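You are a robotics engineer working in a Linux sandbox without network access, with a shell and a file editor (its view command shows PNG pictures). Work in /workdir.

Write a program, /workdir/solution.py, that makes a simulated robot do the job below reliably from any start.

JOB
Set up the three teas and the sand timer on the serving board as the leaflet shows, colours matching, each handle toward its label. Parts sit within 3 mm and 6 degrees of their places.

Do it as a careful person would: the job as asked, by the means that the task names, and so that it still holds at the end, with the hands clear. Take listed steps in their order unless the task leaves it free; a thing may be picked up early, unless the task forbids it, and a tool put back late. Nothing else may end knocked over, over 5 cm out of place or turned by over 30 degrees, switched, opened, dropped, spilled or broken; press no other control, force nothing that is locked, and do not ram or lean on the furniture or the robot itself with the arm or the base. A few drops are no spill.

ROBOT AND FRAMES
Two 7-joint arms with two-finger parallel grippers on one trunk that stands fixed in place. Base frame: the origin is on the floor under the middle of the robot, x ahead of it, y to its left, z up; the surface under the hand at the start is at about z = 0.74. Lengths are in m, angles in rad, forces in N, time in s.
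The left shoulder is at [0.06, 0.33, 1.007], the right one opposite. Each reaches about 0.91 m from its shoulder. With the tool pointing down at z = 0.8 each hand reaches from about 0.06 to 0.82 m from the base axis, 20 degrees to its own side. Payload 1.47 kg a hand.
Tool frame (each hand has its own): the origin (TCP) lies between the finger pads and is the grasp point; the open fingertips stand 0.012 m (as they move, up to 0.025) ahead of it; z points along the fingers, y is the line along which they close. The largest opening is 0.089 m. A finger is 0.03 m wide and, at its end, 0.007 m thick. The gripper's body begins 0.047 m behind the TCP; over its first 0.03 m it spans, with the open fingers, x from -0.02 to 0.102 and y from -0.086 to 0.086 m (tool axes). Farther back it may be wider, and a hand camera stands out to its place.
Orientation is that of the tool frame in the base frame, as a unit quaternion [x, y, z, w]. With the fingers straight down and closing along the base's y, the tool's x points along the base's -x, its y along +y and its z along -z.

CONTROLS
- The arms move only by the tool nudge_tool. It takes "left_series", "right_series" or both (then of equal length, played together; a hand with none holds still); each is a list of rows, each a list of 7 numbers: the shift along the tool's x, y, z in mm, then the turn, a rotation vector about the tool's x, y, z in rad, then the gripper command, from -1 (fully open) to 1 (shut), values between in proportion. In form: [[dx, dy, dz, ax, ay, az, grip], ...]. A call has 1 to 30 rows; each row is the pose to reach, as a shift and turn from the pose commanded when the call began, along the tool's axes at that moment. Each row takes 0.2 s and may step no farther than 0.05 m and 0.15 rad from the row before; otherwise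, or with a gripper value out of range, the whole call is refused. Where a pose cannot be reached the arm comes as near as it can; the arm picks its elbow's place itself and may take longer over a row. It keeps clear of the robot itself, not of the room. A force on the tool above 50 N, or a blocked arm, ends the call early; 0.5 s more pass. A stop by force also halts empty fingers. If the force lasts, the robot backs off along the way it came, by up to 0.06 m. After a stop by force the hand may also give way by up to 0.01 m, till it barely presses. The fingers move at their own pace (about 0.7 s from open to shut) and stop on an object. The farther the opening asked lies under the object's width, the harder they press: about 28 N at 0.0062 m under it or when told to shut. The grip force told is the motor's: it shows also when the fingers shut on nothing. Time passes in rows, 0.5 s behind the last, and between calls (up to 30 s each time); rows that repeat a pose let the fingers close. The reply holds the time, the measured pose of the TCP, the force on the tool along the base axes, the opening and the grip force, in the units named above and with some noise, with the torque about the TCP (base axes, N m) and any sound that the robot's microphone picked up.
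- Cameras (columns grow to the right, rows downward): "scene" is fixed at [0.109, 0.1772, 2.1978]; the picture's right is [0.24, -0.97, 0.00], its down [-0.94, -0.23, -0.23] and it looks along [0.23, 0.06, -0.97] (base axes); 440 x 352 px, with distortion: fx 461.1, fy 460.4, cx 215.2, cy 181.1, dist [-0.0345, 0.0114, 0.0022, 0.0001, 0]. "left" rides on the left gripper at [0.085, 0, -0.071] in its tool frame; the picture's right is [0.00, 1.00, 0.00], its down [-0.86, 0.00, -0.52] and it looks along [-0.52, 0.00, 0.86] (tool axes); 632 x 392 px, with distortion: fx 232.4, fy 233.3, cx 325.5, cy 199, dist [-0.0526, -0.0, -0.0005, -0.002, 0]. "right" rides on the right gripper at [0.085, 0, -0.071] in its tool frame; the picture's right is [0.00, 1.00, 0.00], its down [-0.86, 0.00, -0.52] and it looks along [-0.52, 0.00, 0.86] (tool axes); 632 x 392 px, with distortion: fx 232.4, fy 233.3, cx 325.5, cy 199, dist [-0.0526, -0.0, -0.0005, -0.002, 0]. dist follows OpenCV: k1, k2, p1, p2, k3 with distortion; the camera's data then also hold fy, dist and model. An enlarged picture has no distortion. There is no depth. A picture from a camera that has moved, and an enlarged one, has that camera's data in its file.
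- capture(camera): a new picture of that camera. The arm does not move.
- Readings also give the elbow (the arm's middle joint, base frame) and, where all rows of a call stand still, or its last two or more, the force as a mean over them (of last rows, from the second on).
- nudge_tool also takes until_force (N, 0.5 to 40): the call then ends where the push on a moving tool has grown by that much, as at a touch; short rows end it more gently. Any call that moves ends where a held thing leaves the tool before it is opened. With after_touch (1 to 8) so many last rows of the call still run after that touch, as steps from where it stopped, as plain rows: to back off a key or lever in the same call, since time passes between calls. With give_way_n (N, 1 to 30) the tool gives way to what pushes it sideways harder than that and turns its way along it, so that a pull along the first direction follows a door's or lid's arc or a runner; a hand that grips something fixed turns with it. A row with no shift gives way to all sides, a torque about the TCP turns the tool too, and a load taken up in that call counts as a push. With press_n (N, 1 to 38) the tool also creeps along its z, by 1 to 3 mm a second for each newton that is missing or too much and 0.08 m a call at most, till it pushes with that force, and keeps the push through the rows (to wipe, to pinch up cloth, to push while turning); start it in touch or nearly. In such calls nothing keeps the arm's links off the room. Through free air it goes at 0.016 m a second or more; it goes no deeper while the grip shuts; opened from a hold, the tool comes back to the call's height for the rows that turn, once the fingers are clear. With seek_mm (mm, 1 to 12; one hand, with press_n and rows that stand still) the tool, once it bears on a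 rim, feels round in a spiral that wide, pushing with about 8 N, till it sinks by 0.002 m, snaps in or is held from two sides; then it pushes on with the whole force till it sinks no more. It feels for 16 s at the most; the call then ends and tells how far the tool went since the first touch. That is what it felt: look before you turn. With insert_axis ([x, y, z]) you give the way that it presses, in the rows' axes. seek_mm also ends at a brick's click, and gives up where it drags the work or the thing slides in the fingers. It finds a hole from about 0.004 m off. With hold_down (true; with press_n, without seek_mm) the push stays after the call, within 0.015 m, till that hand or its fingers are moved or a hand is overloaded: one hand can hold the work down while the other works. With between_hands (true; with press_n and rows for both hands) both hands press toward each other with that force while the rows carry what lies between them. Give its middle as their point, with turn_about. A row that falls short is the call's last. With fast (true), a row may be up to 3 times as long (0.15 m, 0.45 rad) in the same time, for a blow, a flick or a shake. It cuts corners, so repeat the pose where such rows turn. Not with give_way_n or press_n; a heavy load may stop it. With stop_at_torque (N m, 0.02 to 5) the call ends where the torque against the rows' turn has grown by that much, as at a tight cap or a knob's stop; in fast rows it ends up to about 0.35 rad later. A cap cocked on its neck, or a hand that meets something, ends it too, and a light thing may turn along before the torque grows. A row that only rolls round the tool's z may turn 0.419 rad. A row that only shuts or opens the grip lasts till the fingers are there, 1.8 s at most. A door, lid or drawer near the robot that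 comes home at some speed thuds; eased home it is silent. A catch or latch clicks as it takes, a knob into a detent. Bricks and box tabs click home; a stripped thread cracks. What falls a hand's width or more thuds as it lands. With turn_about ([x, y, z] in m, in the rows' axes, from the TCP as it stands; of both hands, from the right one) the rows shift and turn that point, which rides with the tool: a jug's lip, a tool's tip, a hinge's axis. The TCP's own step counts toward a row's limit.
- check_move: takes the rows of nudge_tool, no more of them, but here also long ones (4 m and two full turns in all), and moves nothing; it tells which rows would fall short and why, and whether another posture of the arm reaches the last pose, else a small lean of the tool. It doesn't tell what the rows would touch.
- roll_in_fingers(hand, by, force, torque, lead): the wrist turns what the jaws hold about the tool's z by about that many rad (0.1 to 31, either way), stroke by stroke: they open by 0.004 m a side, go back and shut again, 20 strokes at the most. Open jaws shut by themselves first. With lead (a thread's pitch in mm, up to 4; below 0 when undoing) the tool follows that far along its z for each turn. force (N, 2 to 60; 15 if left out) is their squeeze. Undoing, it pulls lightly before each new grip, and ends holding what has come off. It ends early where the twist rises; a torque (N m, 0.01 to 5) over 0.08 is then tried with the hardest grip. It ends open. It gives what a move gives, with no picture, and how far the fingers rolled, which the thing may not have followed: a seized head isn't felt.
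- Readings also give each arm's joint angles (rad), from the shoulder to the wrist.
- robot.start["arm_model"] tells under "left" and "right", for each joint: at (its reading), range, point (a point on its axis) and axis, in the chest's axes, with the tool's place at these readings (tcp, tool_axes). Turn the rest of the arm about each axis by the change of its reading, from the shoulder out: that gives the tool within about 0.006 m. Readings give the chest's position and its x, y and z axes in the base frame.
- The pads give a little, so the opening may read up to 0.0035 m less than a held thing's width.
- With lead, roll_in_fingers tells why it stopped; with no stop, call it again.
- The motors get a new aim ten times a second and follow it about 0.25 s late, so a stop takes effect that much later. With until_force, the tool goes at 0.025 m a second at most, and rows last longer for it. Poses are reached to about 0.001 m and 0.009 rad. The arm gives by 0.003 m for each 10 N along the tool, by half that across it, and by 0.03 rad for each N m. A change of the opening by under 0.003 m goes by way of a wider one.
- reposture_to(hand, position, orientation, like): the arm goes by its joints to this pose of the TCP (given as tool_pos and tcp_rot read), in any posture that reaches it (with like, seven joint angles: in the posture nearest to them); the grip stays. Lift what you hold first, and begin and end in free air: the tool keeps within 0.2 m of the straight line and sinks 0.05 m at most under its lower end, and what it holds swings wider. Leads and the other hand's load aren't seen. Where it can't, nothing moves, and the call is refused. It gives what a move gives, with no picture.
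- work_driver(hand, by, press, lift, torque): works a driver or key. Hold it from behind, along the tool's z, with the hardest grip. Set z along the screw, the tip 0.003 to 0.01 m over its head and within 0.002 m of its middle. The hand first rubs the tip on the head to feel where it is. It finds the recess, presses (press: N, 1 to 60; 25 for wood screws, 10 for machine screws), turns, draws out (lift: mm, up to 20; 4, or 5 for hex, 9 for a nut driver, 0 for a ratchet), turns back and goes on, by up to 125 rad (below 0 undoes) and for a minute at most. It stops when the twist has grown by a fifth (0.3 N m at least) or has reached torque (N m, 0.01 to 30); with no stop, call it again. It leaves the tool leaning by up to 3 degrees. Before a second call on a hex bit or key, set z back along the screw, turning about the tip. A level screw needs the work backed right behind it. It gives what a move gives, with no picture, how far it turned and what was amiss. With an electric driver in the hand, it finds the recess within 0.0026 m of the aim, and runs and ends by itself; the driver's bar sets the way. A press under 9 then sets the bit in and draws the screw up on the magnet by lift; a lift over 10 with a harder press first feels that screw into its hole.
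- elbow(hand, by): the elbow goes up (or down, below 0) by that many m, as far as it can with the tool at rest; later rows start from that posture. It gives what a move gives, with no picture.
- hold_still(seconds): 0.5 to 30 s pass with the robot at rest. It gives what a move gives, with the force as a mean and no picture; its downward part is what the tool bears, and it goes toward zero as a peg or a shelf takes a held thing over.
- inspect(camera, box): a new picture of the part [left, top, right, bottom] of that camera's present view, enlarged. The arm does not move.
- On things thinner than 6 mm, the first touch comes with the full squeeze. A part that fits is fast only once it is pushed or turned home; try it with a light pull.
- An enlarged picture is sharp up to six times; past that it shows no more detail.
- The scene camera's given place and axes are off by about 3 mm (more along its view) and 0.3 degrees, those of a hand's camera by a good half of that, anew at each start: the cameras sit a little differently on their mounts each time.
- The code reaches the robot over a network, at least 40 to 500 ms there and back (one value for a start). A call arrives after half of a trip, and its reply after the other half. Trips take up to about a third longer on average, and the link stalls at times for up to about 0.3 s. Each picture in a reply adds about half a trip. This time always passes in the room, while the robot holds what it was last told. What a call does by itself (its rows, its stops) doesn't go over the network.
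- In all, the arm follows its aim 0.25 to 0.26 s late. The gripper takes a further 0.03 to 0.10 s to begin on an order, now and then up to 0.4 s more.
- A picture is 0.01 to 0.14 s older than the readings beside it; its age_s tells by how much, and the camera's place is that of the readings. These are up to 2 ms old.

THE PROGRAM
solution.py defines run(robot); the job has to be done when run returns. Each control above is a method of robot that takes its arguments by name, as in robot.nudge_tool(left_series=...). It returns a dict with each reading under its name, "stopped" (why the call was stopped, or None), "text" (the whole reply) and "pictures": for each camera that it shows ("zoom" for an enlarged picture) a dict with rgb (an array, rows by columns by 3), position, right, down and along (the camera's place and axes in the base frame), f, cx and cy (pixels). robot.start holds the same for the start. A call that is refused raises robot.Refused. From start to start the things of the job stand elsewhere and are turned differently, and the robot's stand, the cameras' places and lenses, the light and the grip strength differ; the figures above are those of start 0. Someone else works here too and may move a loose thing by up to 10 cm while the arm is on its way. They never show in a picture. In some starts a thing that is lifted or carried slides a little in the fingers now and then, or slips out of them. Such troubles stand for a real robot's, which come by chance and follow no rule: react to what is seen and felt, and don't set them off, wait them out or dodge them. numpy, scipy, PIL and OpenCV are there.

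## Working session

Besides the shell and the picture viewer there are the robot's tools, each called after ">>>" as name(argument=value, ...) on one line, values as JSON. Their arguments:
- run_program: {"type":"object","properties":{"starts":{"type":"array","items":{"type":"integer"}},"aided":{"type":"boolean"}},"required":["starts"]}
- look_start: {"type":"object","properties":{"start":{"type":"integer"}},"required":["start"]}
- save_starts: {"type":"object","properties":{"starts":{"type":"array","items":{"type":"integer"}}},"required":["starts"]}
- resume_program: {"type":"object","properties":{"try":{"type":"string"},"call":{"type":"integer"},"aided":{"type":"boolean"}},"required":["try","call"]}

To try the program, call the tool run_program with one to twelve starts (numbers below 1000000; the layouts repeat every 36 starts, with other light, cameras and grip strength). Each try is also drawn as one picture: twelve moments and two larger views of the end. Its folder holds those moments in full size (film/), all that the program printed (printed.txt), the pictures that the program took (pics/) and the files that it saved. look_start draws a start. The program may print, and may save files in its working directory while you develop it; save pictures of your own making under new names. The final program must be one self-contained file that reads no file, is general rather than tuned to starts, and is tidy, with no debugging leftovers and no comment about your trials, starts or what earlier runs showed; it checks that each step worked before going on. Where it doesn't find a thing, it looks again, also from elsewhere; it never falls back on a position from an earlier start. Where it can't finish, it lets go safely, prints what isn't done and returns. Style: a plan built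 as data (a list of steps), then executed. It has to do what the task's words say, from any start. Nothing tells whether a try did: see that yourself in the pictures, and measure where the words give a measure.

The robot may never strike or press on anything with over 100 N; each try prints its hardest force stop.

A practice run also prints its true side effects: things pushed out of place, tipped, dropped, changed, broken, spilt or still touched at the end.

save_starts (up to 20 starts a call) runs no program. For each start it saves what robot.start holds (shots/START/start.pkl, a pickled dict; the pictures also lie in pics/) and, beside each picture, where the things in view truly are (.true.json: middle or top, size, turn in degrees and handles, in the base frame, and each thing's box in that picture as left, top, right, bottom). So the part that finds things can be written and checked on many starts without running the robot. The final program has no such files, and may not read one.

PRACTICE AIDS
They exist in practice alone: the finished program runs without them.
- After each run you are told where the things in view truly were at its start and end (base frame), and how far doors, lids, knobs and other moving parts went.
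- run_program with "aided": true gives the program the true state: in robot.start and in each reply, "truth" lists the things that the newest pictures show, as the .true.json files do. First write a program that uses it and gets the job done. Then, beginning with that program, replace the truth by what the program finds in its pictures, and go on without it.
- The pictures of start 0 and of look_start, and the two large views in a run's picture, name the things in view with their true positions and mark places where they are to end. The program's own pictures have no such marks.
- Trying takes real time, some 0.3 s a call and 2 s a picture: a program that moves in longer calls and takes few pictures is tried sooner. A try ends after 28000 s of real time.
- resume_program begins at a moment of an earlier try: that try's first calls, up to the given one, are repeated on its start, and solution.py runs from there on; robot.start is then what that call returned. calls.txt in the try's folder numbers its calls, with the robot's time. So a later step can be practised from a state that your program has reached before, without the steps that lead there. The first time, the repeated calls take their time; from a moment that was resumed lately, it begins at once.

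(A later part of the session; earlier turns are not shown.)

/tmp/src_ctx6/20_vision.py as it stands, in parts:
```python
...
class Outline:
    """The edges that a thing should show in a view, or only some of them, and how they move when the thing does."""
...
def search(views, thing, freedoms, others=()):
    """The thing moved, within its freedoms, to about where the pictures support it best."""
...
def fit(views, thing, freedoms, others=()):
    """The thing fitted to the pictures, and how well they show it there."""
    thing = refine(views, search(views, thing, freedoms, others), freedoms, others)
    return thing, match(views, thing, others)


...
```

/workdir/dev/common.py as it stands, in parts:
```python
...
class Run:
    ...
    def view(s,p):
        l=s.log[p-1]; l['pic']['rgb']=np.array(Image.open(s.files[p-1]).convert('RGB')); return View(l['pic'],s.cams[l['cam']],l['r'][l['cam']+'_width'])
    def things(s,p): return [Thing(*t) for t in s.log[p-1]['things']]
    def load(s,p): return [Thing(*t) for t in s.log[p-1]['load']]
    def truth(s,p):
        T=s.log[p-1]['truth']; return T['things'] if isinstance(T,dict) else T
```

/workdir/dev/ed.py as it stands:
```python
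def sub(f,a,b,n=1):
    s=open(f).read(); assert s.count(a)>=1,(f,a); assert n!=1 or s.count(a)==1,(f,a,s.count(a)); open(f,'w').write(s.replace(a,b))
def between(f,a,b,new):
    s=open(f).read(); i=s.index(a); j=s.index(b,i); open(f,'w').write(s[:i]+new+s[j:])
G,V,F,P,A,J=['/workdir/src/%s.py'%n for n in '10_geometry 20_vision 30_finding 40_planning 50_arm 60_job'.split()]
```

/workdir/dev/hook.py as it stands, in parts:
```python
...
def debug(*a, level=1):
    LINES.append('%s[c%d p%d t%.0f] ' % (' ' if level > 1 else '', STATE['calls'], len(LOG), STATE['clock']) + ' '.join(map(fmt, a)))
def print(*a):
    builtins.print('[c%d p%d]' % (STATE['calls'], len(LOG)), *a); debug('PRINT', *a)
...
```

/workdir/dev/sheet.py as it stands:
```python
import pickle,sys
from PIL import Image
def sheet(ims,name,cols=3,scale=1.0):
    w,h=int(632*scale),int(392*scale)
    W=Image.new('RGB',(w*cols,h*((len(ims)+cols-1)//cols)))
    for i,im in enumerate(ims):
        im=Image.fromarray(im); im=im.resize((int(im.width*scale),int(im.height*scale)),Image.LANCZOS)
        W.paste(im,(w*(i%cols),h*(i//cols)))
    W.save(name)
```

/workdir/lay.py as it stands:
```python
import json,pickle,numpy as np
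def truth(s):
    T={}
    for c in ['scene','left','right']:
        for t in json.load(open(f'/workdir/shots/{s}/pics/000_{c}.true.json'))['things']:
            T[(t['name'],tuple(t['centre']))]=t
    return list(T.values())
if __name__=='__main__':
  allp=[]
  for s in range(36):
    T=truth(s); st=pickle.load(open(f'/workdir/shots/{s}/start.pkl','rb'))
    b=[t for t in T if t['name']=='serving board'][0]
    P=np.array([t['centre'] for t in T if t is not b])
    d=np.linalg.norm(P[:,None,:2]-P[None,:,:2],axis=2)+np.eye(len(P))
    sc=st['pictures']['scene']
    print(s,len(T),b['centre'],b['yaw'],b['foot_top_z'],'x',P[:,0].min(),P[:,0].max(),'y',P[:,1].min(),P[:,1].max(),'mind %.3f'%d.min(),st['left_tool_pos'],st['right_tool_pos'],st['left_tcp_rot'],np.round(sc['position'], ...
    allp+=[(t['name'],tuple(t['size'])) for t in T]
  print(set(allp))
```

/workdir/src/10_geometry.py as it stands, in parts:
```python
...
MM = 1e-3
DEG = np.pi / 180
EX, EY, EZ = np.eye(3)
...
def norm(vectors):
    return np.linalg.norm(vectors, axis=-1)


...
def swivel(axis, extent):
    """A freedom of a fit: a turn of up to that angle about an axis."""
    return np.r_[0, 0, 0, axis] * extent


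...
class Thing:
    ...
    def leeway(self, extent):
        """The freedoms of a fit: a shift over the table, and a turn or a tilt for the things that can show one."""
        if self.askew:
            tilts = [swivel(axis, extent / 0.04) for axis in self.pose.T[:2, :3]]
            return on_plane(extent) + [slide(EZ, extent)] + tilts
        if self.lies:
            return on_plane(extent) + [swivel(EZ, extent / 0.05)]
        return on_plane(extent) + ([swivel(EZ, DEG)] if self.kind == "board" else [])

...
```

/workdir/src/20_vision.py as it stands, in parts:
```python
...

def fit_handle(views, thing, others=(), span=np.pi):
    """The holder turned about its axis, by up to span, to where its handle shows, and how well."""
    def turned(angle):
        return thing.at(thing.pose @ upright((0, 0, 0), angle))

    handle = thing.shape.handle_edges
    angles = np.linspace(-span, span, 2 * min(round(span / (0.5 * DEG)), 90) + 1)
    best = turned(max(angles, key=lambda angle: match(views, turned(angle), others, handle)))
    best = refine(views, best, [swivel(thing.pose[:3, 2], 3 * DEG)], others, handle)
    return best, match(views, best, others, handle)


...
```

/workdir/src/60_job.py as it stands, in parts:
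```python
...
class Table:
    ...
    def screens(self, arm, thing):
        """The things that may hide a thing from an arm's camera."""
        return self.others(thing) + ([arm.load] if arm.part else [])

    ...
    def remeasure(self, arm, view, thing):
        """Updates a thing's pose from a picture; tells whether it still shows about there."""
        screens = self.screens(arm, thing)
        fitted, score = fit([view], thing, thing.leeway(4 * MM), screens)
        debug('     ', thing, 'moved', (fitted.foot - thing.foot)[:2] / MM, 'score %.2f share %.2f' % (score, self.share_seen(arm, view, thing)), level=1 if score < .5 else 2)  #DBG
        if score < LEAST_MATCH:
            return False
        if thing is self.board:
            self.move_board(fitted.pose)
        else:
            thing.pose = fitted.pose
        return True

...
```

View /workdir/v/a.png

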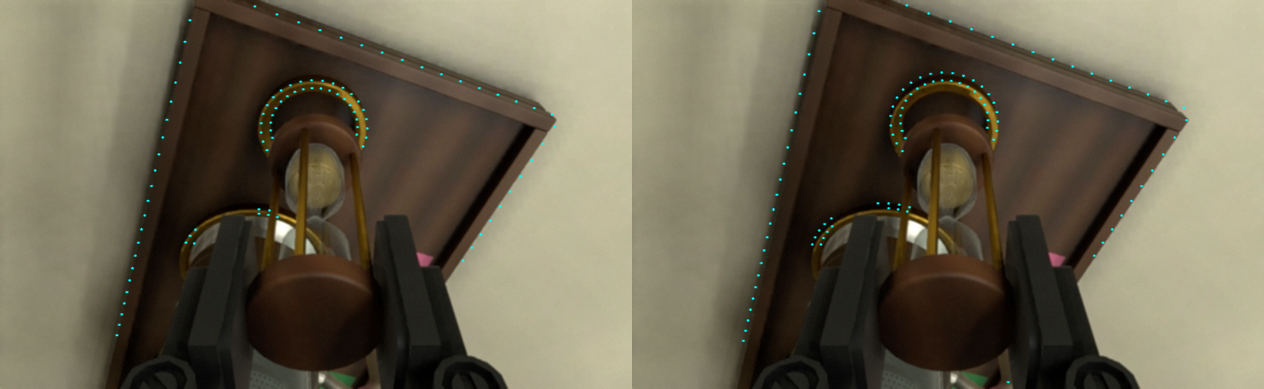

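```bash
cd /workdir/dev; cat > /tmp/e.py <<'EOF'
from ed import *
sub(G,'([swivel(EZ, DEG)] if self.kind == "board" else [])','([swivel(EZ, extent / 0.23)] if self.kind == "board" else [])')
sub(V,'''def fit_handle(''','''def refit(view, thing, others):
    """A known thing fitted to a new picture; it leaves the edges next to it only for clearly better ones."""
    near, far = (fit([view], thing, thing.leeway(extent), others) for extent in (MM, 4 * MM))
    return far if far[1] > near[1] + 0.07 or norm(far[0].foot - near[0].foot) < MM else near


def fit_handle(''')
sub(J,'''        screens = self.screens(arm, thing)
        fitted, score = fit([view], thing, thing.leeway(4 * MM), screens)
''','''        fitted, score = refit(view, thing, self.screens(arm, thing))
''')
EOF
PYTHONPATH=$PYTHONPATH:/workdir/dev python /tmp/e.py; cat > t37.py <<'EOF'
from common import *
import re
for d in sorted(sum([glob.glob(f'/workdir/runs/{a}*') for a in sys.argv[1:]],[])):
    R=Run(d.split('/')[-1]); seen=set()
    for l in open(d+'/debug.txt'):
        m=re.search(r' p(\d+) t\d+\]\s+(?:(\w+) )?(\w+) moved \[([^\]]*)\] score (\S+) share (\S+)',l)
        if not m or float(m[5])<.4 or np.hypot(*map(float,m[4].split()))<1.3: continue
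        p=int(m[1]); kind=m[3]
        if (p,kind) in seen: continue
        seen.add((p,kind)); v=R.view(p); T=R.things(p); L=R.load(p)
        for t in T:
            if t.kind!=kind or t.colour!=m[2]: continue
            O=[x for x in T if x is not t]+L
            if kind!='board' and Outline(v,t,O).share<.3: continue
            near,far=(fit([v],t,t.leeway(e),O) for e in (MM,4*MM)); dd=norm(far[0].foot-near[0].foot)/MM
            if dd<1 or far[1]<.4: continue
            tr=[x for x in map(as_thing,R.truth(p)) if x.kind==kind]; tr=min(tr,key=lambda x:norm((x.foot-t.foot)[:2])) if tr else t
            print(d.split('/')[-1],p,kind,'share',m[6],'near %.2f err %.1f | far %.2f err %.1f'%(near[1],norm((near[0].foot-tr.foot)[:2])/MM,far[1],norm((far[0].foot-tr.foot)[:2])/MM),'FAR' if far[1]>near[1]+.07 else 'near',flush=True)
EOF
export OMP_NUM_THREADS=1; timeout 570 python t37.py 024 027 025_start4[08] > /tmp/a.txt 2>&1 & timeout 570 python t37.py 017 021_start73 > /tmp/b.txt 2>&1; wait; cat /tmp/a.txt /tmp/b.txt | sort -k3,3 -k15 | cut -c1-110 | head -90
```

```text
017_start39 92 board share 0.35 near 0.80 err 1.3 | far 0.81 err 1.7 near
017_start39 93 board share 0.21 near 0.66 err 1.9 | far 0.69 err 2.5 near
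017_start43 33 board share 0.63 near 0.82 err 0.3 | far 0.84 err 1.4 near
017_start55 32 board share 0.65 near 0.82 err 0.1 | far 0.84 err 1.4 near
017_start57 51 board share 0.38 near 0.79 err 0.6 | far 0.79 err 1.1 near
017_start57 93 board share 0.34 near 0.81 err 0.6 | far 0.83 err 2.0 near
017_start57 94 board share 0.20 near 0.62 err 1.7 | far 0.66 err 0.2 near
021_start73 313 board share 0.35 near 0.81 err 0.9 | far 0.82 err 2.0 near
021_start73 314 board share 0.21 near 0.65 err 2.0 | far 0.68 err 2.1 near
024_start36 96 board share 0.21 near 0.66 err 0.7 | far 0.70 err 0.8 near
024_start37 100 board share 0.19 near 0.63 err 0.9 | far 0.67 err 1.5 near
024_start37 99 board share 0.35 near 0.80 err 0.6 | far 0.80 err 1.9 near
024_start66 99 board share 0.20 near 0.63 err 0.7 | far 0.65 err 2.2 near
024_start67 81 board share 0.46 near 0.74 err 1.0 | far 0.73 err 2.6 near
024_start70 101 board share 0.30 near 0.68 err 1.1 | far 0.69 err 1.1 near
024_start70 89 board share 0.54 near 0.69 err 0.5 | far 0.68 err 1.3 near
024_start71 42 board share 0.47 near 0.74 err 0.8 | far 0.79 err 1.6 near
025_start40 153 board share 0.35 near 0.79 err 1.2 | far 0.81 err 1.9 near
025_start40 154 board share 0.20 near 0.64 err 1.6 | far 0.67 err 2.8 near
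025_start48 165 board share 0.35 near 0.80 err 0.6 | far 0.81 err 1.5 near
025_start48 166 board share 0.20 near 0.66 err 2.1 | far 0.66 err 2.4 near
025_start48 67 board share 0.34 near 0.74 err 0.4 | far 0.75 err 1.1 near
027_start103 106 board share 0.19 near 0.67 err 2.6 | far 0.68 err 0.9 near
027_start109 100 board share 0.21 near 0.67 err 1.0 | far 0.64 err 4.3 near
027_start109 113 board share 0.36 near 0.77 err 4.3 | far 0.80 err 1.3 near
027_start109 99 board share 0.35 near 0.79 err 0.7 | far 0.81 err 1.7 near
024_start42 54 glass share 1.00 near 0.59 err 52.8 | far 0.66 err 50.0 FAR
024_start70 38 glass share 0.86 near 0.65 err 0.9 | far 0.66 err 1.9 near
017_start38 36 holder share 1.00 near 0.45 err 5.9 | far 0.60 err 0.5 FAR
017_start54 27 holder share 1.00 near 0.55 err 0.6 | far 0.62 err 1.0 FAR
021_start73 176 holder share 0.65 near 0.67 err 1.6 | far 0.77 err 0.7 FAR
024_start71 17 holder share 1.00 near 0.54 err 0.6 | far 0.64 err 2.7 FAR
025_start40 18 holder share 1.00 near 0.49 err 0.7 | far 0.61 err 0.5 FAR
017_start38 35 holder share 1.00 near 0.59 err 1.1 | far 0.65 err 6.2 near
017_start43 24 holder share 1.00 near 0.73 err 0.1 | far 0.76 err 1.7 near
017_start50 29 holder share 1.00 near 0.59 err 0.5 | far 0.64 err 0.9 near
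017_start51 45 holder share 0.67 near 0.52 err 0.8 | far 0.57 err 0.8 near
017_start51 45 holder share 0.67 near 0.62 err 0.7 | far 0.67 err 1.0 near
017_start57 23 holder share 1.00 near 0.72 err 0.6 | far 0.73 err 1.5 near
017_start60 53 holder share 0.48 near 0.68 err 0.9 | far 0.63 err 2.9 near
017_start61 23 holder share 1.00 near 0.71 err 0.9 | far 0.74 err 1.1 near
021_start73 44 holder share 1.00 near 0.61 err 1.5 | far 0.63 err 2.3 near
024_start36 31 holder share 1.00 near 0.52 err 1.0 | far 0.55 err 1.3 near
024_start37 17 holder share 1.00 near 0.54 err 1.5 | far 0.59 err 4.7 near
024_start37 35 holder share 1.00 near 0.53 err 0.6 | far 0.53 err 1.3 near
024_start66 17 holder share 1.00 near 0.61 err 0.8 | far 0.63 err 1.3 near
024_start70 17 holder share 1.00 near 0.57 err 1.5 | far 0.60 err 0.2 near
024_start70 41 holder share 1.00 near 0.74 err 1.6 | far 0.75 err 0.7 near
025_start48 17 holder share 1.00 near 0.58 err 1.5 | far 0.60 err 2.1 near
027_start103 21 holder share 0.70 near 0.51 err 0.3 | far 0.54 err 0.8 near
027_start109 17 holder share 1.00 near 0.55 err 2.3 | far 0.60 err 4.2 near
027_start109 31 holder share 1.00 near 0.52 err 1.3 | far 0.53 err 2.1 near
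027_start109 35 holder share 1.00 near 0.54 err 0.9 | far 0.57 err 0.5 near
027_start109 35 holder share 1.00 near 0.58 err 1.0 | far 0.58 err 1.9 near
017_start61 97 timer share 1.00 near 0.58 err 0.7 | far 0.58 err 1.3 near
```

```bash
cd /workdir; ls; wc -l src/*.py; cat build.sh; ls runs | tail -20
```

```text
build.sh
dev
lay.py
pics
plot.py
reach.py
runs
shots
solution.py
src
start0
v
  326 src/10_geometry.py
  296 src/20_vision.py
  257 src/30_finding.py
  292 src/40_planning.py
  137 src/50_arm.py
  527 src/60_job.py
 1835 total
cd /workdir
if [ -n "$1" ]; then cat src/*.py > solution.py; for h in "$@"; do cat dev/$h.py >> solution.py; done; else cat src/*.py | grep -v '#DBG' > solution.py; fi
python -c "import ast;ast.parse(open('solution.py').read())"
025_start41
025_start44
025_start45
025_start46
025_start48
026_start100
026_start101
026_start102
026_start103
026_start104
026_start105
026_start106
026_start107
026_start108
026_start109
026_start110
026_start111
027_start103
027_start107
027_start109
```

```bash
cd /workdir; cat src/60_job.py
```

```text
# ---------------------------------------------------------------- the job

@dataclass(frozen=True)
class Fit:
    """How a kind of part sits on the kind below it: the heights, over that one's foot, of its own foot
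    when it is home and when it is about to enter, and how far off the middle it may be aimed."""
    below: str
    home: float
    mouth: float
    play: float = 0.0


FITS = {"holder": Fit("board", BOARD_FLOOR, 19 * MM), "timer": Fit("board", BOARD_FLOOR, 20.5 * MM),
        "glass": Fit("holder", 16 * MM, 64 * MM, 1.1 * MM), "strainer": Fit("glass", 53 * MM, 98 * MM, 1.1 * MM),
        "lid": Fit("strainer", 52 * MM, 59 * MM, 0.5 * MM)}
RINGS = np.vstack([TEA_RINGS, TIMER_RING])
PARTS = [("holder", None)] * 3 + [("glass", None)] * 3 + [("timer", None)] + \
    list(itertools.product(("strainer", "lid"), COLOURS))
LOOKOUT_Z = 1.24
LOOKOUTS = {"left": [(0.46, 0.3), (0.76, 0.3), (0.73, 0.58), (0.46, 0.6)],
            "right": [(0.46, -0.3), (0.76, -0.3), (0.72, -0.02), (0.46, 0.0)]}
OTHER_ANGLES = [(0.0, 0.0), (0.07, 0.12), (-0.07, -0.1)]
NUDGES = np.array([(0, 0), (0, 0), (0.9, 0), (-0.9, 0), (0, 0.9), (0, -0.9), (1.8, 0), (-1.8, 0)]) * MM
MOST_OFFSET, MOST_GAP, MOST_TURN = 2.4 * MM, 2.5 * MM, 3 * DEG
ATTEMPTS = 6


@dataclass(frozen=True)
class Step:
    """One part goes to its seat on one ring of the board."""
    kind: str
    ring: int
    colour: str | None = None

    def __str__(self):
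        return f"{self.colour or ''} {self.kind} on ring {self.ring + 1}".strip()


def lookout(side, x, y):
    """The tool's pose from which its camera looks down on the table from high over that point, or near it."""
    hand = attitude(0, 15 * DEG)
    return from_polar(side, *polar(shifted(hand, np.array([x, y, LOOKOUT_Z]) - apply(hand, CAMERA_AT)), side))


def around(point, radius, high=0.0):
    return np.vstack([circle(radius, z, 12)[:, :3] for z in (0, high)]) + point


class Table:
    """What is known of the things on the table, and the arms that look at them and move them."""

    def __init__(self, robot):
        self.arms = {side: Arm(robot, side) for side in SHOULDERS}
        self.things, self.seated = [], {}
        self.board = self.outline = self.labels = self.working = self.first_shift = self.first_views = None

    def others(self, *things):
        return [thing for thing in self.things if thing not in things]

    def parts(self):
        return [thing for thing in self.things if thing.kind in GRIPS]

    def loose(self):
        return [part for part in self.parts() if part not in self.seated.values()]

    def missing(self):
        """The kind and colour of each part that is neither known to be on the table nor in a hand."""
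        known = self.things + [arm.part for arm in self.arms.values() if arm.part]
        return list((Counter(PARTS) - Counter((thing.kind, thing.colour) for thing in known)).elements())

    def lacks(self, step):
        return (step.kind, step.colour) in self.missing()

    def support(self, step):
        below = FITS[step.kind].below
        return self.board if below == "board" else self.seated[below, step.ring]

    def place(self, step):
        """The step's part as it should sit when the job is done."""
        height, below = 0.0, step.kind
        while below != "board":
            height, below = height + FITS[below].home, FITS[below].below
        return Thing(step.kind, self.board.pose @ frame((*RINGS[step.ring], height)), step.colour)

    def goal(self, step):
        """The step's part as near to its place as the part below it allows."""
        place, support, fitting = self.place(step), self.support(step), FITS[step.kind]
        astray = (apply(support.pose, EZ * fitting.mouth) - place.foot) * (1, 1, 0) * (support is not self.board)
        return place.at(shifted(place.pose, unit(astray) * max(norm(astray) - fitting.play, 0)))

    # Moving about

    def use(self, side):
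        """The arm on that side, with the other one out of its way."""
        if self.working not in (None, side):
            self.park()
        self.working = side
        return self.arms[side]

    def park(self):
        self.travel(self.arms[self.working], lookout(self.working, *PARKING[self.working]))

    def hover(self, arm, hand):
        """The pose straight above a tool pose from which the arm may move sideways."""
        return shifted(hand, EZ * hover_rise(hand[None], arm.side, arm.skin, Terrain(self.things))[0])

    def near_hover(self, arm, hand):
        """A hovering pose within reach, above a tool pose or drawn in from it."""
        for _ in range(3):
            hand = from_polar(arm.side, *polar(self.hover(arm, hand), arm.side))
        return hand

    def rise(self, arm):
        arm.move(self.hover(arm, arm.aim), pace=0.02)

    def travel(self, arm, goal):
        """Moves over the things to a hovering pose."""
        route = plan_route(arm.side, arm.aim, goal, arm.skin, Terrain(self.things))
        if not route:
            raise Setback(f"the {arm.side} arm finds no way")
        arm.cruise(route)

    def straighten(self, arm):
        """Takes an arm high up and then, in its plain posture, to its parking place."""
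        distance, bearing, height, twist, tilt = polar(arm.aim, arm.side)
        arm.follow([from_polar(arm.side, distance, bearing, z, twist, tilt) for z in np.linspace(height, 1.15, 6)])
        arm.reposture(lookout(arm.side, *PARKING[arm.side]))

    # Looking

    def survey(self, shift):
        """Looks over the whole table, finds the things and corrects the cameras' mounts on them."""
        for arm in self.arms.values():
            self.straighten(arm)
        self.first_shift, self.first_views = shift, self.overview(shift)
        views, chart = self.first_views, Chart(self.first_views, TABLE_AREA)
        furniture = [find_board(chart), find_leaflet(chart)]
        if not all(furniture):
            raise Setback("the board and the leaflet are not both to be seen")
        self.board, self.things = furniture[0], furniture + find_parts(chart, PARTS, furniture)
        debug('found', len(self.things))  #DBG
        self.seek_everywhere(OTHER_ANGLES[1:])
        landmarks = [thing for thing in self.things if thing.kind in ("strainer", "lid", "glass")]
        close = self.circle_round("right", landmarks) + self.circle_round("left", landmarks)
        calibrate([arm.camera for arm in self.arms.values()], views + close, landmarks, self.things)
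        for thing in self.others(*landmarks):
            thing.pose = fit(best_views(views, thing), thing, on_plane(5 * MM), self.others(thing))[0].pose
        for arm in self.arms.values(): debug('mount', arm.camera.mount[:3, 3] / MM, turn_of(arm.camera.mount) / DEG)  #DBG
        self.labels = label_colours(best_views(views, self.board), self.board)
        points = np.vstack([thing.points(50) for thing in self.things])
        self.outline = cv2.convexHull(points[:, :2].astype(np.float32))
        for view in views:
            view.wipe(self.parts())

    def overview(self, shift):
        """Pictures of the whole table, from the lookouts of both arms shifted by that much."""
        views = []
        for side, lookouts in LOOKOUTS.items():
            arm = self.use(side)
            for x, y in np.add(lookouts, shift):
                self.travel(arm, lookout(side, x, y))
                views.append(arm.look(around((x + 0.14, y, TABLE_Z), 0.31)))
        return views

    def circle_round(self, side, parts):
        """Close pictures from all sides of a part in easy reach, at best of a strainer, whose rim is sharpest."""
        def drawback(part):
            return 5 * (polar(part.pose, side)[0] - 0.52) ** 2 + (0 if part.kind == "strainer" else 0.1)

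        arm, views = self.use(side), []
        for part in sorted(parts, key=drawback)[:3]:
            bearing, sightings = polar(part.pose, side)[1], 0
            for twist, aside in ((-120, 0), (0, 0.11), (0, -0.11), (120, 0)):
                hand = self.near_hover(arm, shifted(attitude(bearing + twist * DEG, 0), part.top) @ frame(EY * aside))
                if strain_of(hand, side) < LAST_RESORT:
                    self.travel(arm, hand)
                    views.append(arm.look(around(part.foot, part.shape.radius + 0.01, part.shape.height)))
                    sightings += sighting(views[-1], part, self.things) is not None
            if sightings >= 3:
                break
        return views

    def screens(self, arm, thing):
        """The things that may hide a thing from an arm's camera."""
        return self.others(thing) + ([arm.load] if arm.part else [])

    def share_seen(self, arm, view, thing):
        return Outline(view, thing, self.screens(arm, thing)).share

    def move_board(self, pose):
        """Notes a new pose for the board, and for what sits on it."""
        change = pose @ inverse(self.board.pose)
        for thing in [self.board, *self.seated.values()]:
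            thing.pose = change @ thing.pose

    def remeasure(self, arm, view, thing):
        """Updates a thing's pose from a picture; tells whether it still shows about there."""
        fitted, score = refit(view, thing, self.screens(arm, thing))
        debug('     ', thing, 'moved', (fitted.foot - thing.foot)[:2] / MM, 'score %.2f share %.2f' % (score, self.share_seen(arm, view, thing)), level=1 if score < .5 else 2)  #DBG
        if score < LEAST_MATCH:
            return False
        if thing is self.board:
            self.move_board(fitted.pose)
        else:
            thing.pose = fitted.pose
        return True

    def review(self, arm, point):
        """Checks that the loose parts round a point still stand where they stood, and seeks those that don't."""
        view = arm.look()
        moved = [part for part in self.loose() if norm((part.foot - point)[:2]) < 0.22
                 and self.share_seen(arm, view, part) > 0.7 and not self.remeasure(arm, view, part)]
        if moved:
            self.things = self.others(*moved)
            self.seek(arm, moved[0].foot)
            raise Setback(f"the {moved[0]} is not where it was")

    def look_down(self, arm, point, radius):
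        """A chart of the table round a point, from two pictures taken high above it."""
        views = []
        for aside in (-0.06, 0.06):
            self.travel(arm, lookout(arm.side, max(point[0] - 0.08, 0.4), point[1] + aside))
            views.append(arm.look(around((*point[:2], TABLE_Z), radius)))
        return Chart(views, point[:2] + [[-radius], [radius]])

    def seek(self, arm, point):
        """Looks for the missing parts round a point."""
        debug('   missing', self.missing())  #DBG
        self.things += find_parts(self.look_down(arm, point, 0.22), self.missing(), self.things)

    def seek_everywhere(self, shifts):
        """Looks over the whole table, from other angles each time, as long as parts are missing."""
        for shift in shifts:
            if self.missing():
                debug('   seek everywhere')  #DBG
                self.things += find_parts(Chart(self.overview(shift), TABLE_AREA), self.missing(), self.things)

    def seek_fallen(self, step):
        """Looks over the whole table for the step's part, which may have fallen over, or onto the board."""
        views = self.overview(self.first_shift)
        self.things += find_parts(Chart(views, TABLE_AREA), self.missing(), self.things)
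        if self.lacks(step):
            debug('   seek fallen', step)  #DBG
            part = self.support(step) is not self.board and find_on_seat(views, self.place(step), self.things)
            for view, earlier in zip(views, self.first_views):
                view.wipe(self.parts(), earlier)
            if part := part or find_fallen(Chart(views, TABLE_AREA), step.kind, step.colour, self.things):
                debug('   fallen', part, part.middle, 'lean %.0f' % (lean_of(part.pose) / DEG), part.askew)  #DBG
                note_truth('fallen', part)  #DBG
                self.things.append(part)

    def review_board(self, arm):
        """Finds the board anew, and forgets the seated parts that no longer show on it."""
        chart = self.look_down(arm, self.board.foot, 0.32)
        board = find_board(chart)
        if board:
            self.move_board(board.pose)
        for key, part in reversed(list(self.seated.items())):
            covered = any(shares_axis(other, part) and other.foot[2] > part.foot[2] for other in self.things)
            if not covered: debug('     final', part, *[f'{(f.foot - part.foot) / MM} {sc:.2f}' for f, sc in [fit(chart.views, part, on_plane(4 * MM), self.others(part))]])  #DBG
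            if not covered and fit(chart.views, part, on_plane(4 * MM), self.others(part))[1] < LEAST_MATCH:
                self.things.remove(self.seated.pop(key))
        debug('   seek board', board and board.foot, self.missing())  #DBG

    # Taking and setting down

    def take(self, transfer):
        """Picks a part up and lifts it clear."""
        arm, part, grip = self.use(transfer.side), transfer.part, GRIPS[transfer.part.kind]
        arm.set_opening(grip.approach)
        self.travel(arm, self.hover(arm, part.pose @ transfer.grasp))
        self.review(arm, part.foot)
        over = grip.high - grip.low + 12 * MM
        arm.move(shifted(part.pose @ transfer.grasp, EZ * over), pace=0.01, until_force=2 * TOUCH)
        view = arm.look(part.points(20))
        if not self.remeasure(arm, view, part):
            self.things.remove(part)
            self.rise(arm)
            self.seek(arm, part.foot)
            raise Setback(f"the {part} is not under the hand")
        hand = part.pose @ transfer.grasp
        part.pose = with_handle([view], part).pose
        note_truth('pre-grasp', part)  #DBG
        arm.move(shifted(hand, EZ * (over - 6 * MM)), hand, pace=5 * MM, until_force=2 * TOUCH)
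        arm.set_opening(0)
        debug('   gripped', arm.opening, 'pose err', (arm.pose - hand)[:3, 3] / MM)  #DBG
        if abs(arm.opening - grip.width) > 4 * MM:
            raise Setback(f"the fingers missed the {part}")
        arm.part, arm.hold = part, inverse(arm.pose) @ part.pose
        arm.hold[1, 3] = 0
        self.things.remove(part)
        self.rise(arm)
        self.check_load(arm)
        return arm

    def check_load(self, arm, also=np.zeros((0, 3))):
        """Measures how the part hangs in the fingers, from a picture that also shows some other points."""
        view = arm.look(np.vstack([also, arm.load.points(20)]))
        load, score = fit_load(view, arm.load)
        debug('   in hand w', arm.opening, apply(inverse(frame(arm.load.foot, EZ * azimuth_of(arm.pose))), load.foot) / MM, 'pitch %.1f' % (turn_of(load.pose @ inverse(arm.load.pose)) @ arm.pose[:3, 1] / DEG), '%.2f' % score)  #DBG
        if score > 0.3:
            arm.hold = inverse(arm.pose) @ with_handle([view], load).pose
        note_truth('in hand', arm.load)  #DBG
        return view

    def stance(self, arm, goal, any_yaw=False):
        """The turn about its axis with which the held part is best set down; a holder keeps to the goal's yaw."""
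        turns = np.array([upright((0, 0, 0), yaw) for yaw in (AZIMUTHS if any_yaw or goal.kind != "holder" else [0])])
        costs = stance_costs(goal.pose @ turns @ inverse(arm.hold), arm.side, goal, self.things)
        if not np.isfinite(costs.min()):
            raise Setback(f"the {arm.side} arm can't reach the place of the {goal}")
        return turns[np.argmin(costs)]

    def lower(self, arm, pose, entry):
        """Lowers the held part from that height onto a pose, by touch; tells how far above it the part stopped.

        A part that comes down off the middle is eased up and set down again.
        """
        hand = pose @ inverse(arm.hold)
        free = arm.follow([shifted(hand, EZ * entry)], pace=5 * MM, until_force=TOUCH)
        debug('   entry err', (arm.load.foot - pose[:3, 3]) / MM)  #DBG
        for most_offset in np.array([0.8, 0.8, 0.9, 1.1, 1.3, 1.5]) * MM:
            if free and arm.follow([shifted(hand, EZ * 3 * MM)], pace=(1.5 * MM + entry / 20), until_force=TOUCH):
                arm.follow([shifted(hand, -EZ * 4 * MM)], pace=1.5 * MM, until_force=TOUCH)
            gap = arm.load.foot - pose[:3, 3]
            debug('   touch', gap / MM, arm.reply['stopped'] and 'stop')  #DBG
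            if gap[2] > MOST_GAP or norm(gap[:2]) < most_offset:
                break
        return gap[2]

    def let_go(self, arm, height):
        """Opens the fingers round the part, which rests at that height, and rises off it."""
        part, grip = arm.part, GRIPS[arm.part.kind]
        part.pose, part.askew = resting(arm.load, height), False
        arm.set_opening(grip.release)
        arm.part = None
        self.things.append(part)
        arm.move(shifted(arm.aim, EZ * (grip.high - grip.low + 15 * MM)), pace=8 * MM)
        return part

    def put_aside(self, arm, goal, any_yaw=False):
        """Sets the held part down on a free spot of the table."""
        pose = goal.pose @ self.stance(arm, goal, any_yaw)
        self.travel(arm, self.hover(arm, pose @ inverse(arm.hold)))
        self.review(arm, goal.foot)
        self.check_load(arm)
        if self.lower(arm, pose, 12 * MM) > 7 * MM:
            raise Setback(f"something is under the {goal}")
        self.let_go(arm, TABLE_Z)
        self.rise(arm)

    def find_seat(self, arm, step, turn):
        """Brings the held part over its seat, after a look at the seat from the side."""
        support = self.support(step)
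        hand = self.goal(step).pose @ turn @ inverse(arm.hold)
        aside = hand[:3, 1] * 0.07 * np.sign(hand[:3, 1] @ (arm.pose - hand)[:3, 3])
        for _ in range(2):
            self.travel(arm, self.near_hover(arm, shifted(hand, aside)))
            view = arm.look(around(self.goal(step).foot, 0.11))
            if self.remeasure(arm, view, self.board) and self.remeasure(arm, view, support):
                return self.travel(arm, self.hover(arm, self.goal(step).pose @ turn @ inverse(arm.hold)))
            aside = -aside
        self.review_board(arm)
        raise Setback(f"the {support} is not where it was")

    def seat(self, arm, step):
        """Sets the held part on its seat and looks whether it sits right."""
        support, entry = self.support(step), FITS[step.kind].mouth - FITS[step.kind].home
        turn = self.stance(arm, self.goal(step))
        self.find_seat(arm, step, turn)
        for nudge in NUDGES:
            goal = self.goal(step)
            arm.move(shifted(goal.pose @ turn @ inverse(arm.hold), EZ * (entry + 18 * MM)), pace=0.015,
                     until_force=2 * TOUCH)
            view = self.check_load(arm, around(goal.foot + EZ * entry, 0.04))
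            seen = self.share_seen(arm, view, support) > (0.1 if support is self.board else 0.3)
            if seen and not self.remeasure(arm, view, support):
                raise Setback(f"the {support} is not where it was")
            pose = shifted(self.goal(step).pose @ turn, attitude(azimuth_of(arm.pose), 0)[:3, :2] @ nudge)
            if self.lower(arm, pose, entry + 1.5 * MM) < MOST_GAP:
                break
        else:
            raise Setback(f"the {arm.part} does not go in")
        part = self.let_go(arm, pose[2, 3])
        if not self.sits_right(arm, step, part):
            raise Setback(f"the {part} does not sit right")
        self.seated[step.kind, step.ring] = part

    def sits_right(self, arm, step, part):
        """Whether the rising hand sees the part at the step's place, a holder with its handle toward the label."""
        place, region = self.place(step), around(part.foot, part.shape.radius + 0.03, part.shape.height)
        view, turn = arm.look(region), 0.0
        seen = self.remeasure(arm, view, part)
        self.rise(arm)
        if part.kind == "holder":
            part.pose = with_handle([view, arm.look(region)], part, least=0).pose
            turn = abs(wrap(yaw_of(part.pose) - yaw_of(place.pose)))
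        debug('   seated', seen, 'vs ring', (part.foot - place.foot) / MM, 'turn %.1f' % (turn / DEG))  #DBG
        note_truth('seated', part)  #DBG
        return seen and norm(part.foot - place.foot) < MOST_OFFSET and turn < MOST_TURN

    # Steps

    def choose(self, step):
        """The transfer that serves the step best; equal parts are shared out among the rings that still need one."""
        if self.lacks(step):
            self.seek_fallen(step)
        if self.lacks(step):
            self.seek_everywhere(OTHER_ANGLES[1:])
        if self.lacks(step):
            raise Setback(f"a {step.kind} is not to be seen")
        parts = [part for part in self.loose() if (part.kind, part.colour) == (step.kind, step.colour)]
        in_the_way = [part for part in parts if part.askew or shares_axis(part, self.place(step))]
        parts = in_the_way or [part for part in parts if not part.lies] or parts
        steps = [step] + [Step(step.kind, ring) for ring in range(3)
                          if ring != step.ring and (step.kind, ring) not in self.seated][:len(parts) - 1]
        transfers = [[plan_transfer(part, self.place(each), self.things) for part in parts] for each in steps]
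        costs = np.minimum([[transfer.cost for transfer in row] for row in transfers], 2 * RELAY_COST)
        return transfers[0][linear_sum_assignment(costs)[1][0]]

    def relay(self, transfer):
        """Puts the part on a free spot if it lies, or if it gets to its goal more easily from there.

        Returns the transfer that remains.
        """
        part, goal = transfer.part, transfer.goal
        if part.lies or transfer.cost > RELAY_COST + 0.3:
            first = plan_relay(part, goal, self.things, self.outline)
            if first.cost < transfer.cost + LAST_RESORT * part.lies:
                debug('relay', part, first.side, 'cost %.1f' % first.cost, 'tilt %.0f' % (tilt_of(first.grasp) / DEG), first.part.foot, first.goal.foot, first.goal.lies)  #DBG
                self.put_aside(self.take(first), first.goal)
                return plan_transfer(part, goal, self.things)
        return transfer

    def perform(self, step):
        """Brings the step's part to its seat."""
        transfer = self.relay(self.choose(step))
        if transfer.part.lies:
            transfer = self.relay(transfer)
        if not np.isfinite(transfer.cost):
            raise Setback(f"the {transfer.part} is out of reach")
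        debug(step, transfer.side, 'cost %.1f' % transfer.cost, 'tilt %.0f' % (tilt_of(transfer.grasp) / DEG), transfer.part.foot)  #DBG
        self.seat(self.take(transfer), step)

    def free_hand(self, arm, attempt):
        """Leaves the arm empty-handed and above everything, with what it held standing on a free spot."""
        arm.set_opening(0 if arm.part else arm.opening + 10 * MM)
        self.rise(arm)
        if arm.dropped:
            point, arm.dropped = arm.dropped.foot, None
            self.seek(arm, point)
        elif arm.part:
            spots = free_spots(self.things, self.outline, [SHOULDERS[arm.side]])
            self.put_aside(arm, arm.part.at(upright(spots[attempt % len(spots)])), any_yaw=True)

    def recover(self):
        """Frees the working arm and gives it its plain posture again; tells whether that went well."""
        arm = self.arms[self.working]
        for attempt in range(4):
            try:
                self.free_hand(arm, attempt)
                self.straighten(arm)
                return True
            except Setback as setback:
                print(setback)
        return False

    def withdraw(self):
        """Takes the working hand clear; what it still holds is first lowered straight down until it rests."""
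        arm = self.arms[self.working]
        with contextlib.suppress(Setback):
            if arm.part:
                arm.follow([shifted(arm.aim, EZ * (TABLE_Z - 4 * MM - arm.load.foot[2]))], 4 * MM, until_force=TOUCH)
                self.let_go(arm, arm.load.foot[2])
            self.rise(arm)
            self.park()


def with_handle(views, part, least=0.3):
    """A holder turned a little, to where the pictures show its handle that clearly; any other part as it is."""
    if part.kind == "holder":
        turned, score = fit_handle(views, part, span=20 * DEG)
        debug('      handle %.1f %.2f' % (wrap(yaw_of(turned.pose) - yaw_of(part.pose)) / DEG, score))  #DBG
        if score > least:
            return turned
    return part


def make_plan(table):
    """The leaflet's steps: holders, glasses, strainers, lids, then the timer."""
    teas = [Step(kind, ring, colour if kind in COLOURED_RIM else None)
            for kind in ("holder", "glass", "strainer", "lid") for ring, colour in enumerate(table.labels)]
    return teas + [Step("timer", 3)]


def execute(table, plan):
    """Works through the plan, trying a step again after a setback; returns the steps that are not done."""
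    setbacks = Counter()
    while (left := [step for step in plan if (step.kind, step.ring) not in table.seated]) \
            and setbacks[left[0]] < ATTEMPTS:
        try:
            table.perform(left[0])
            if len(left) == 1:
                table.review_board(table.use("left"))
        except Setback as setback:
            print(f"{left[0]}: {setback}")
            setbacks[left[0]] += 1
            if not table.recover():
                break
    return left


def run(robot):
    table = Table(robot)
    for shift in OTHER_ANGLES:
        try:
            table.survey(shift)
            break
        except Setback as setback:
            print(f"survey: {setback}")
    else:
        return print("not done: all steps")
    for step in execute(table, make_plan(table)):
        print(f"not done: {step}")
    table.withdraw()
```

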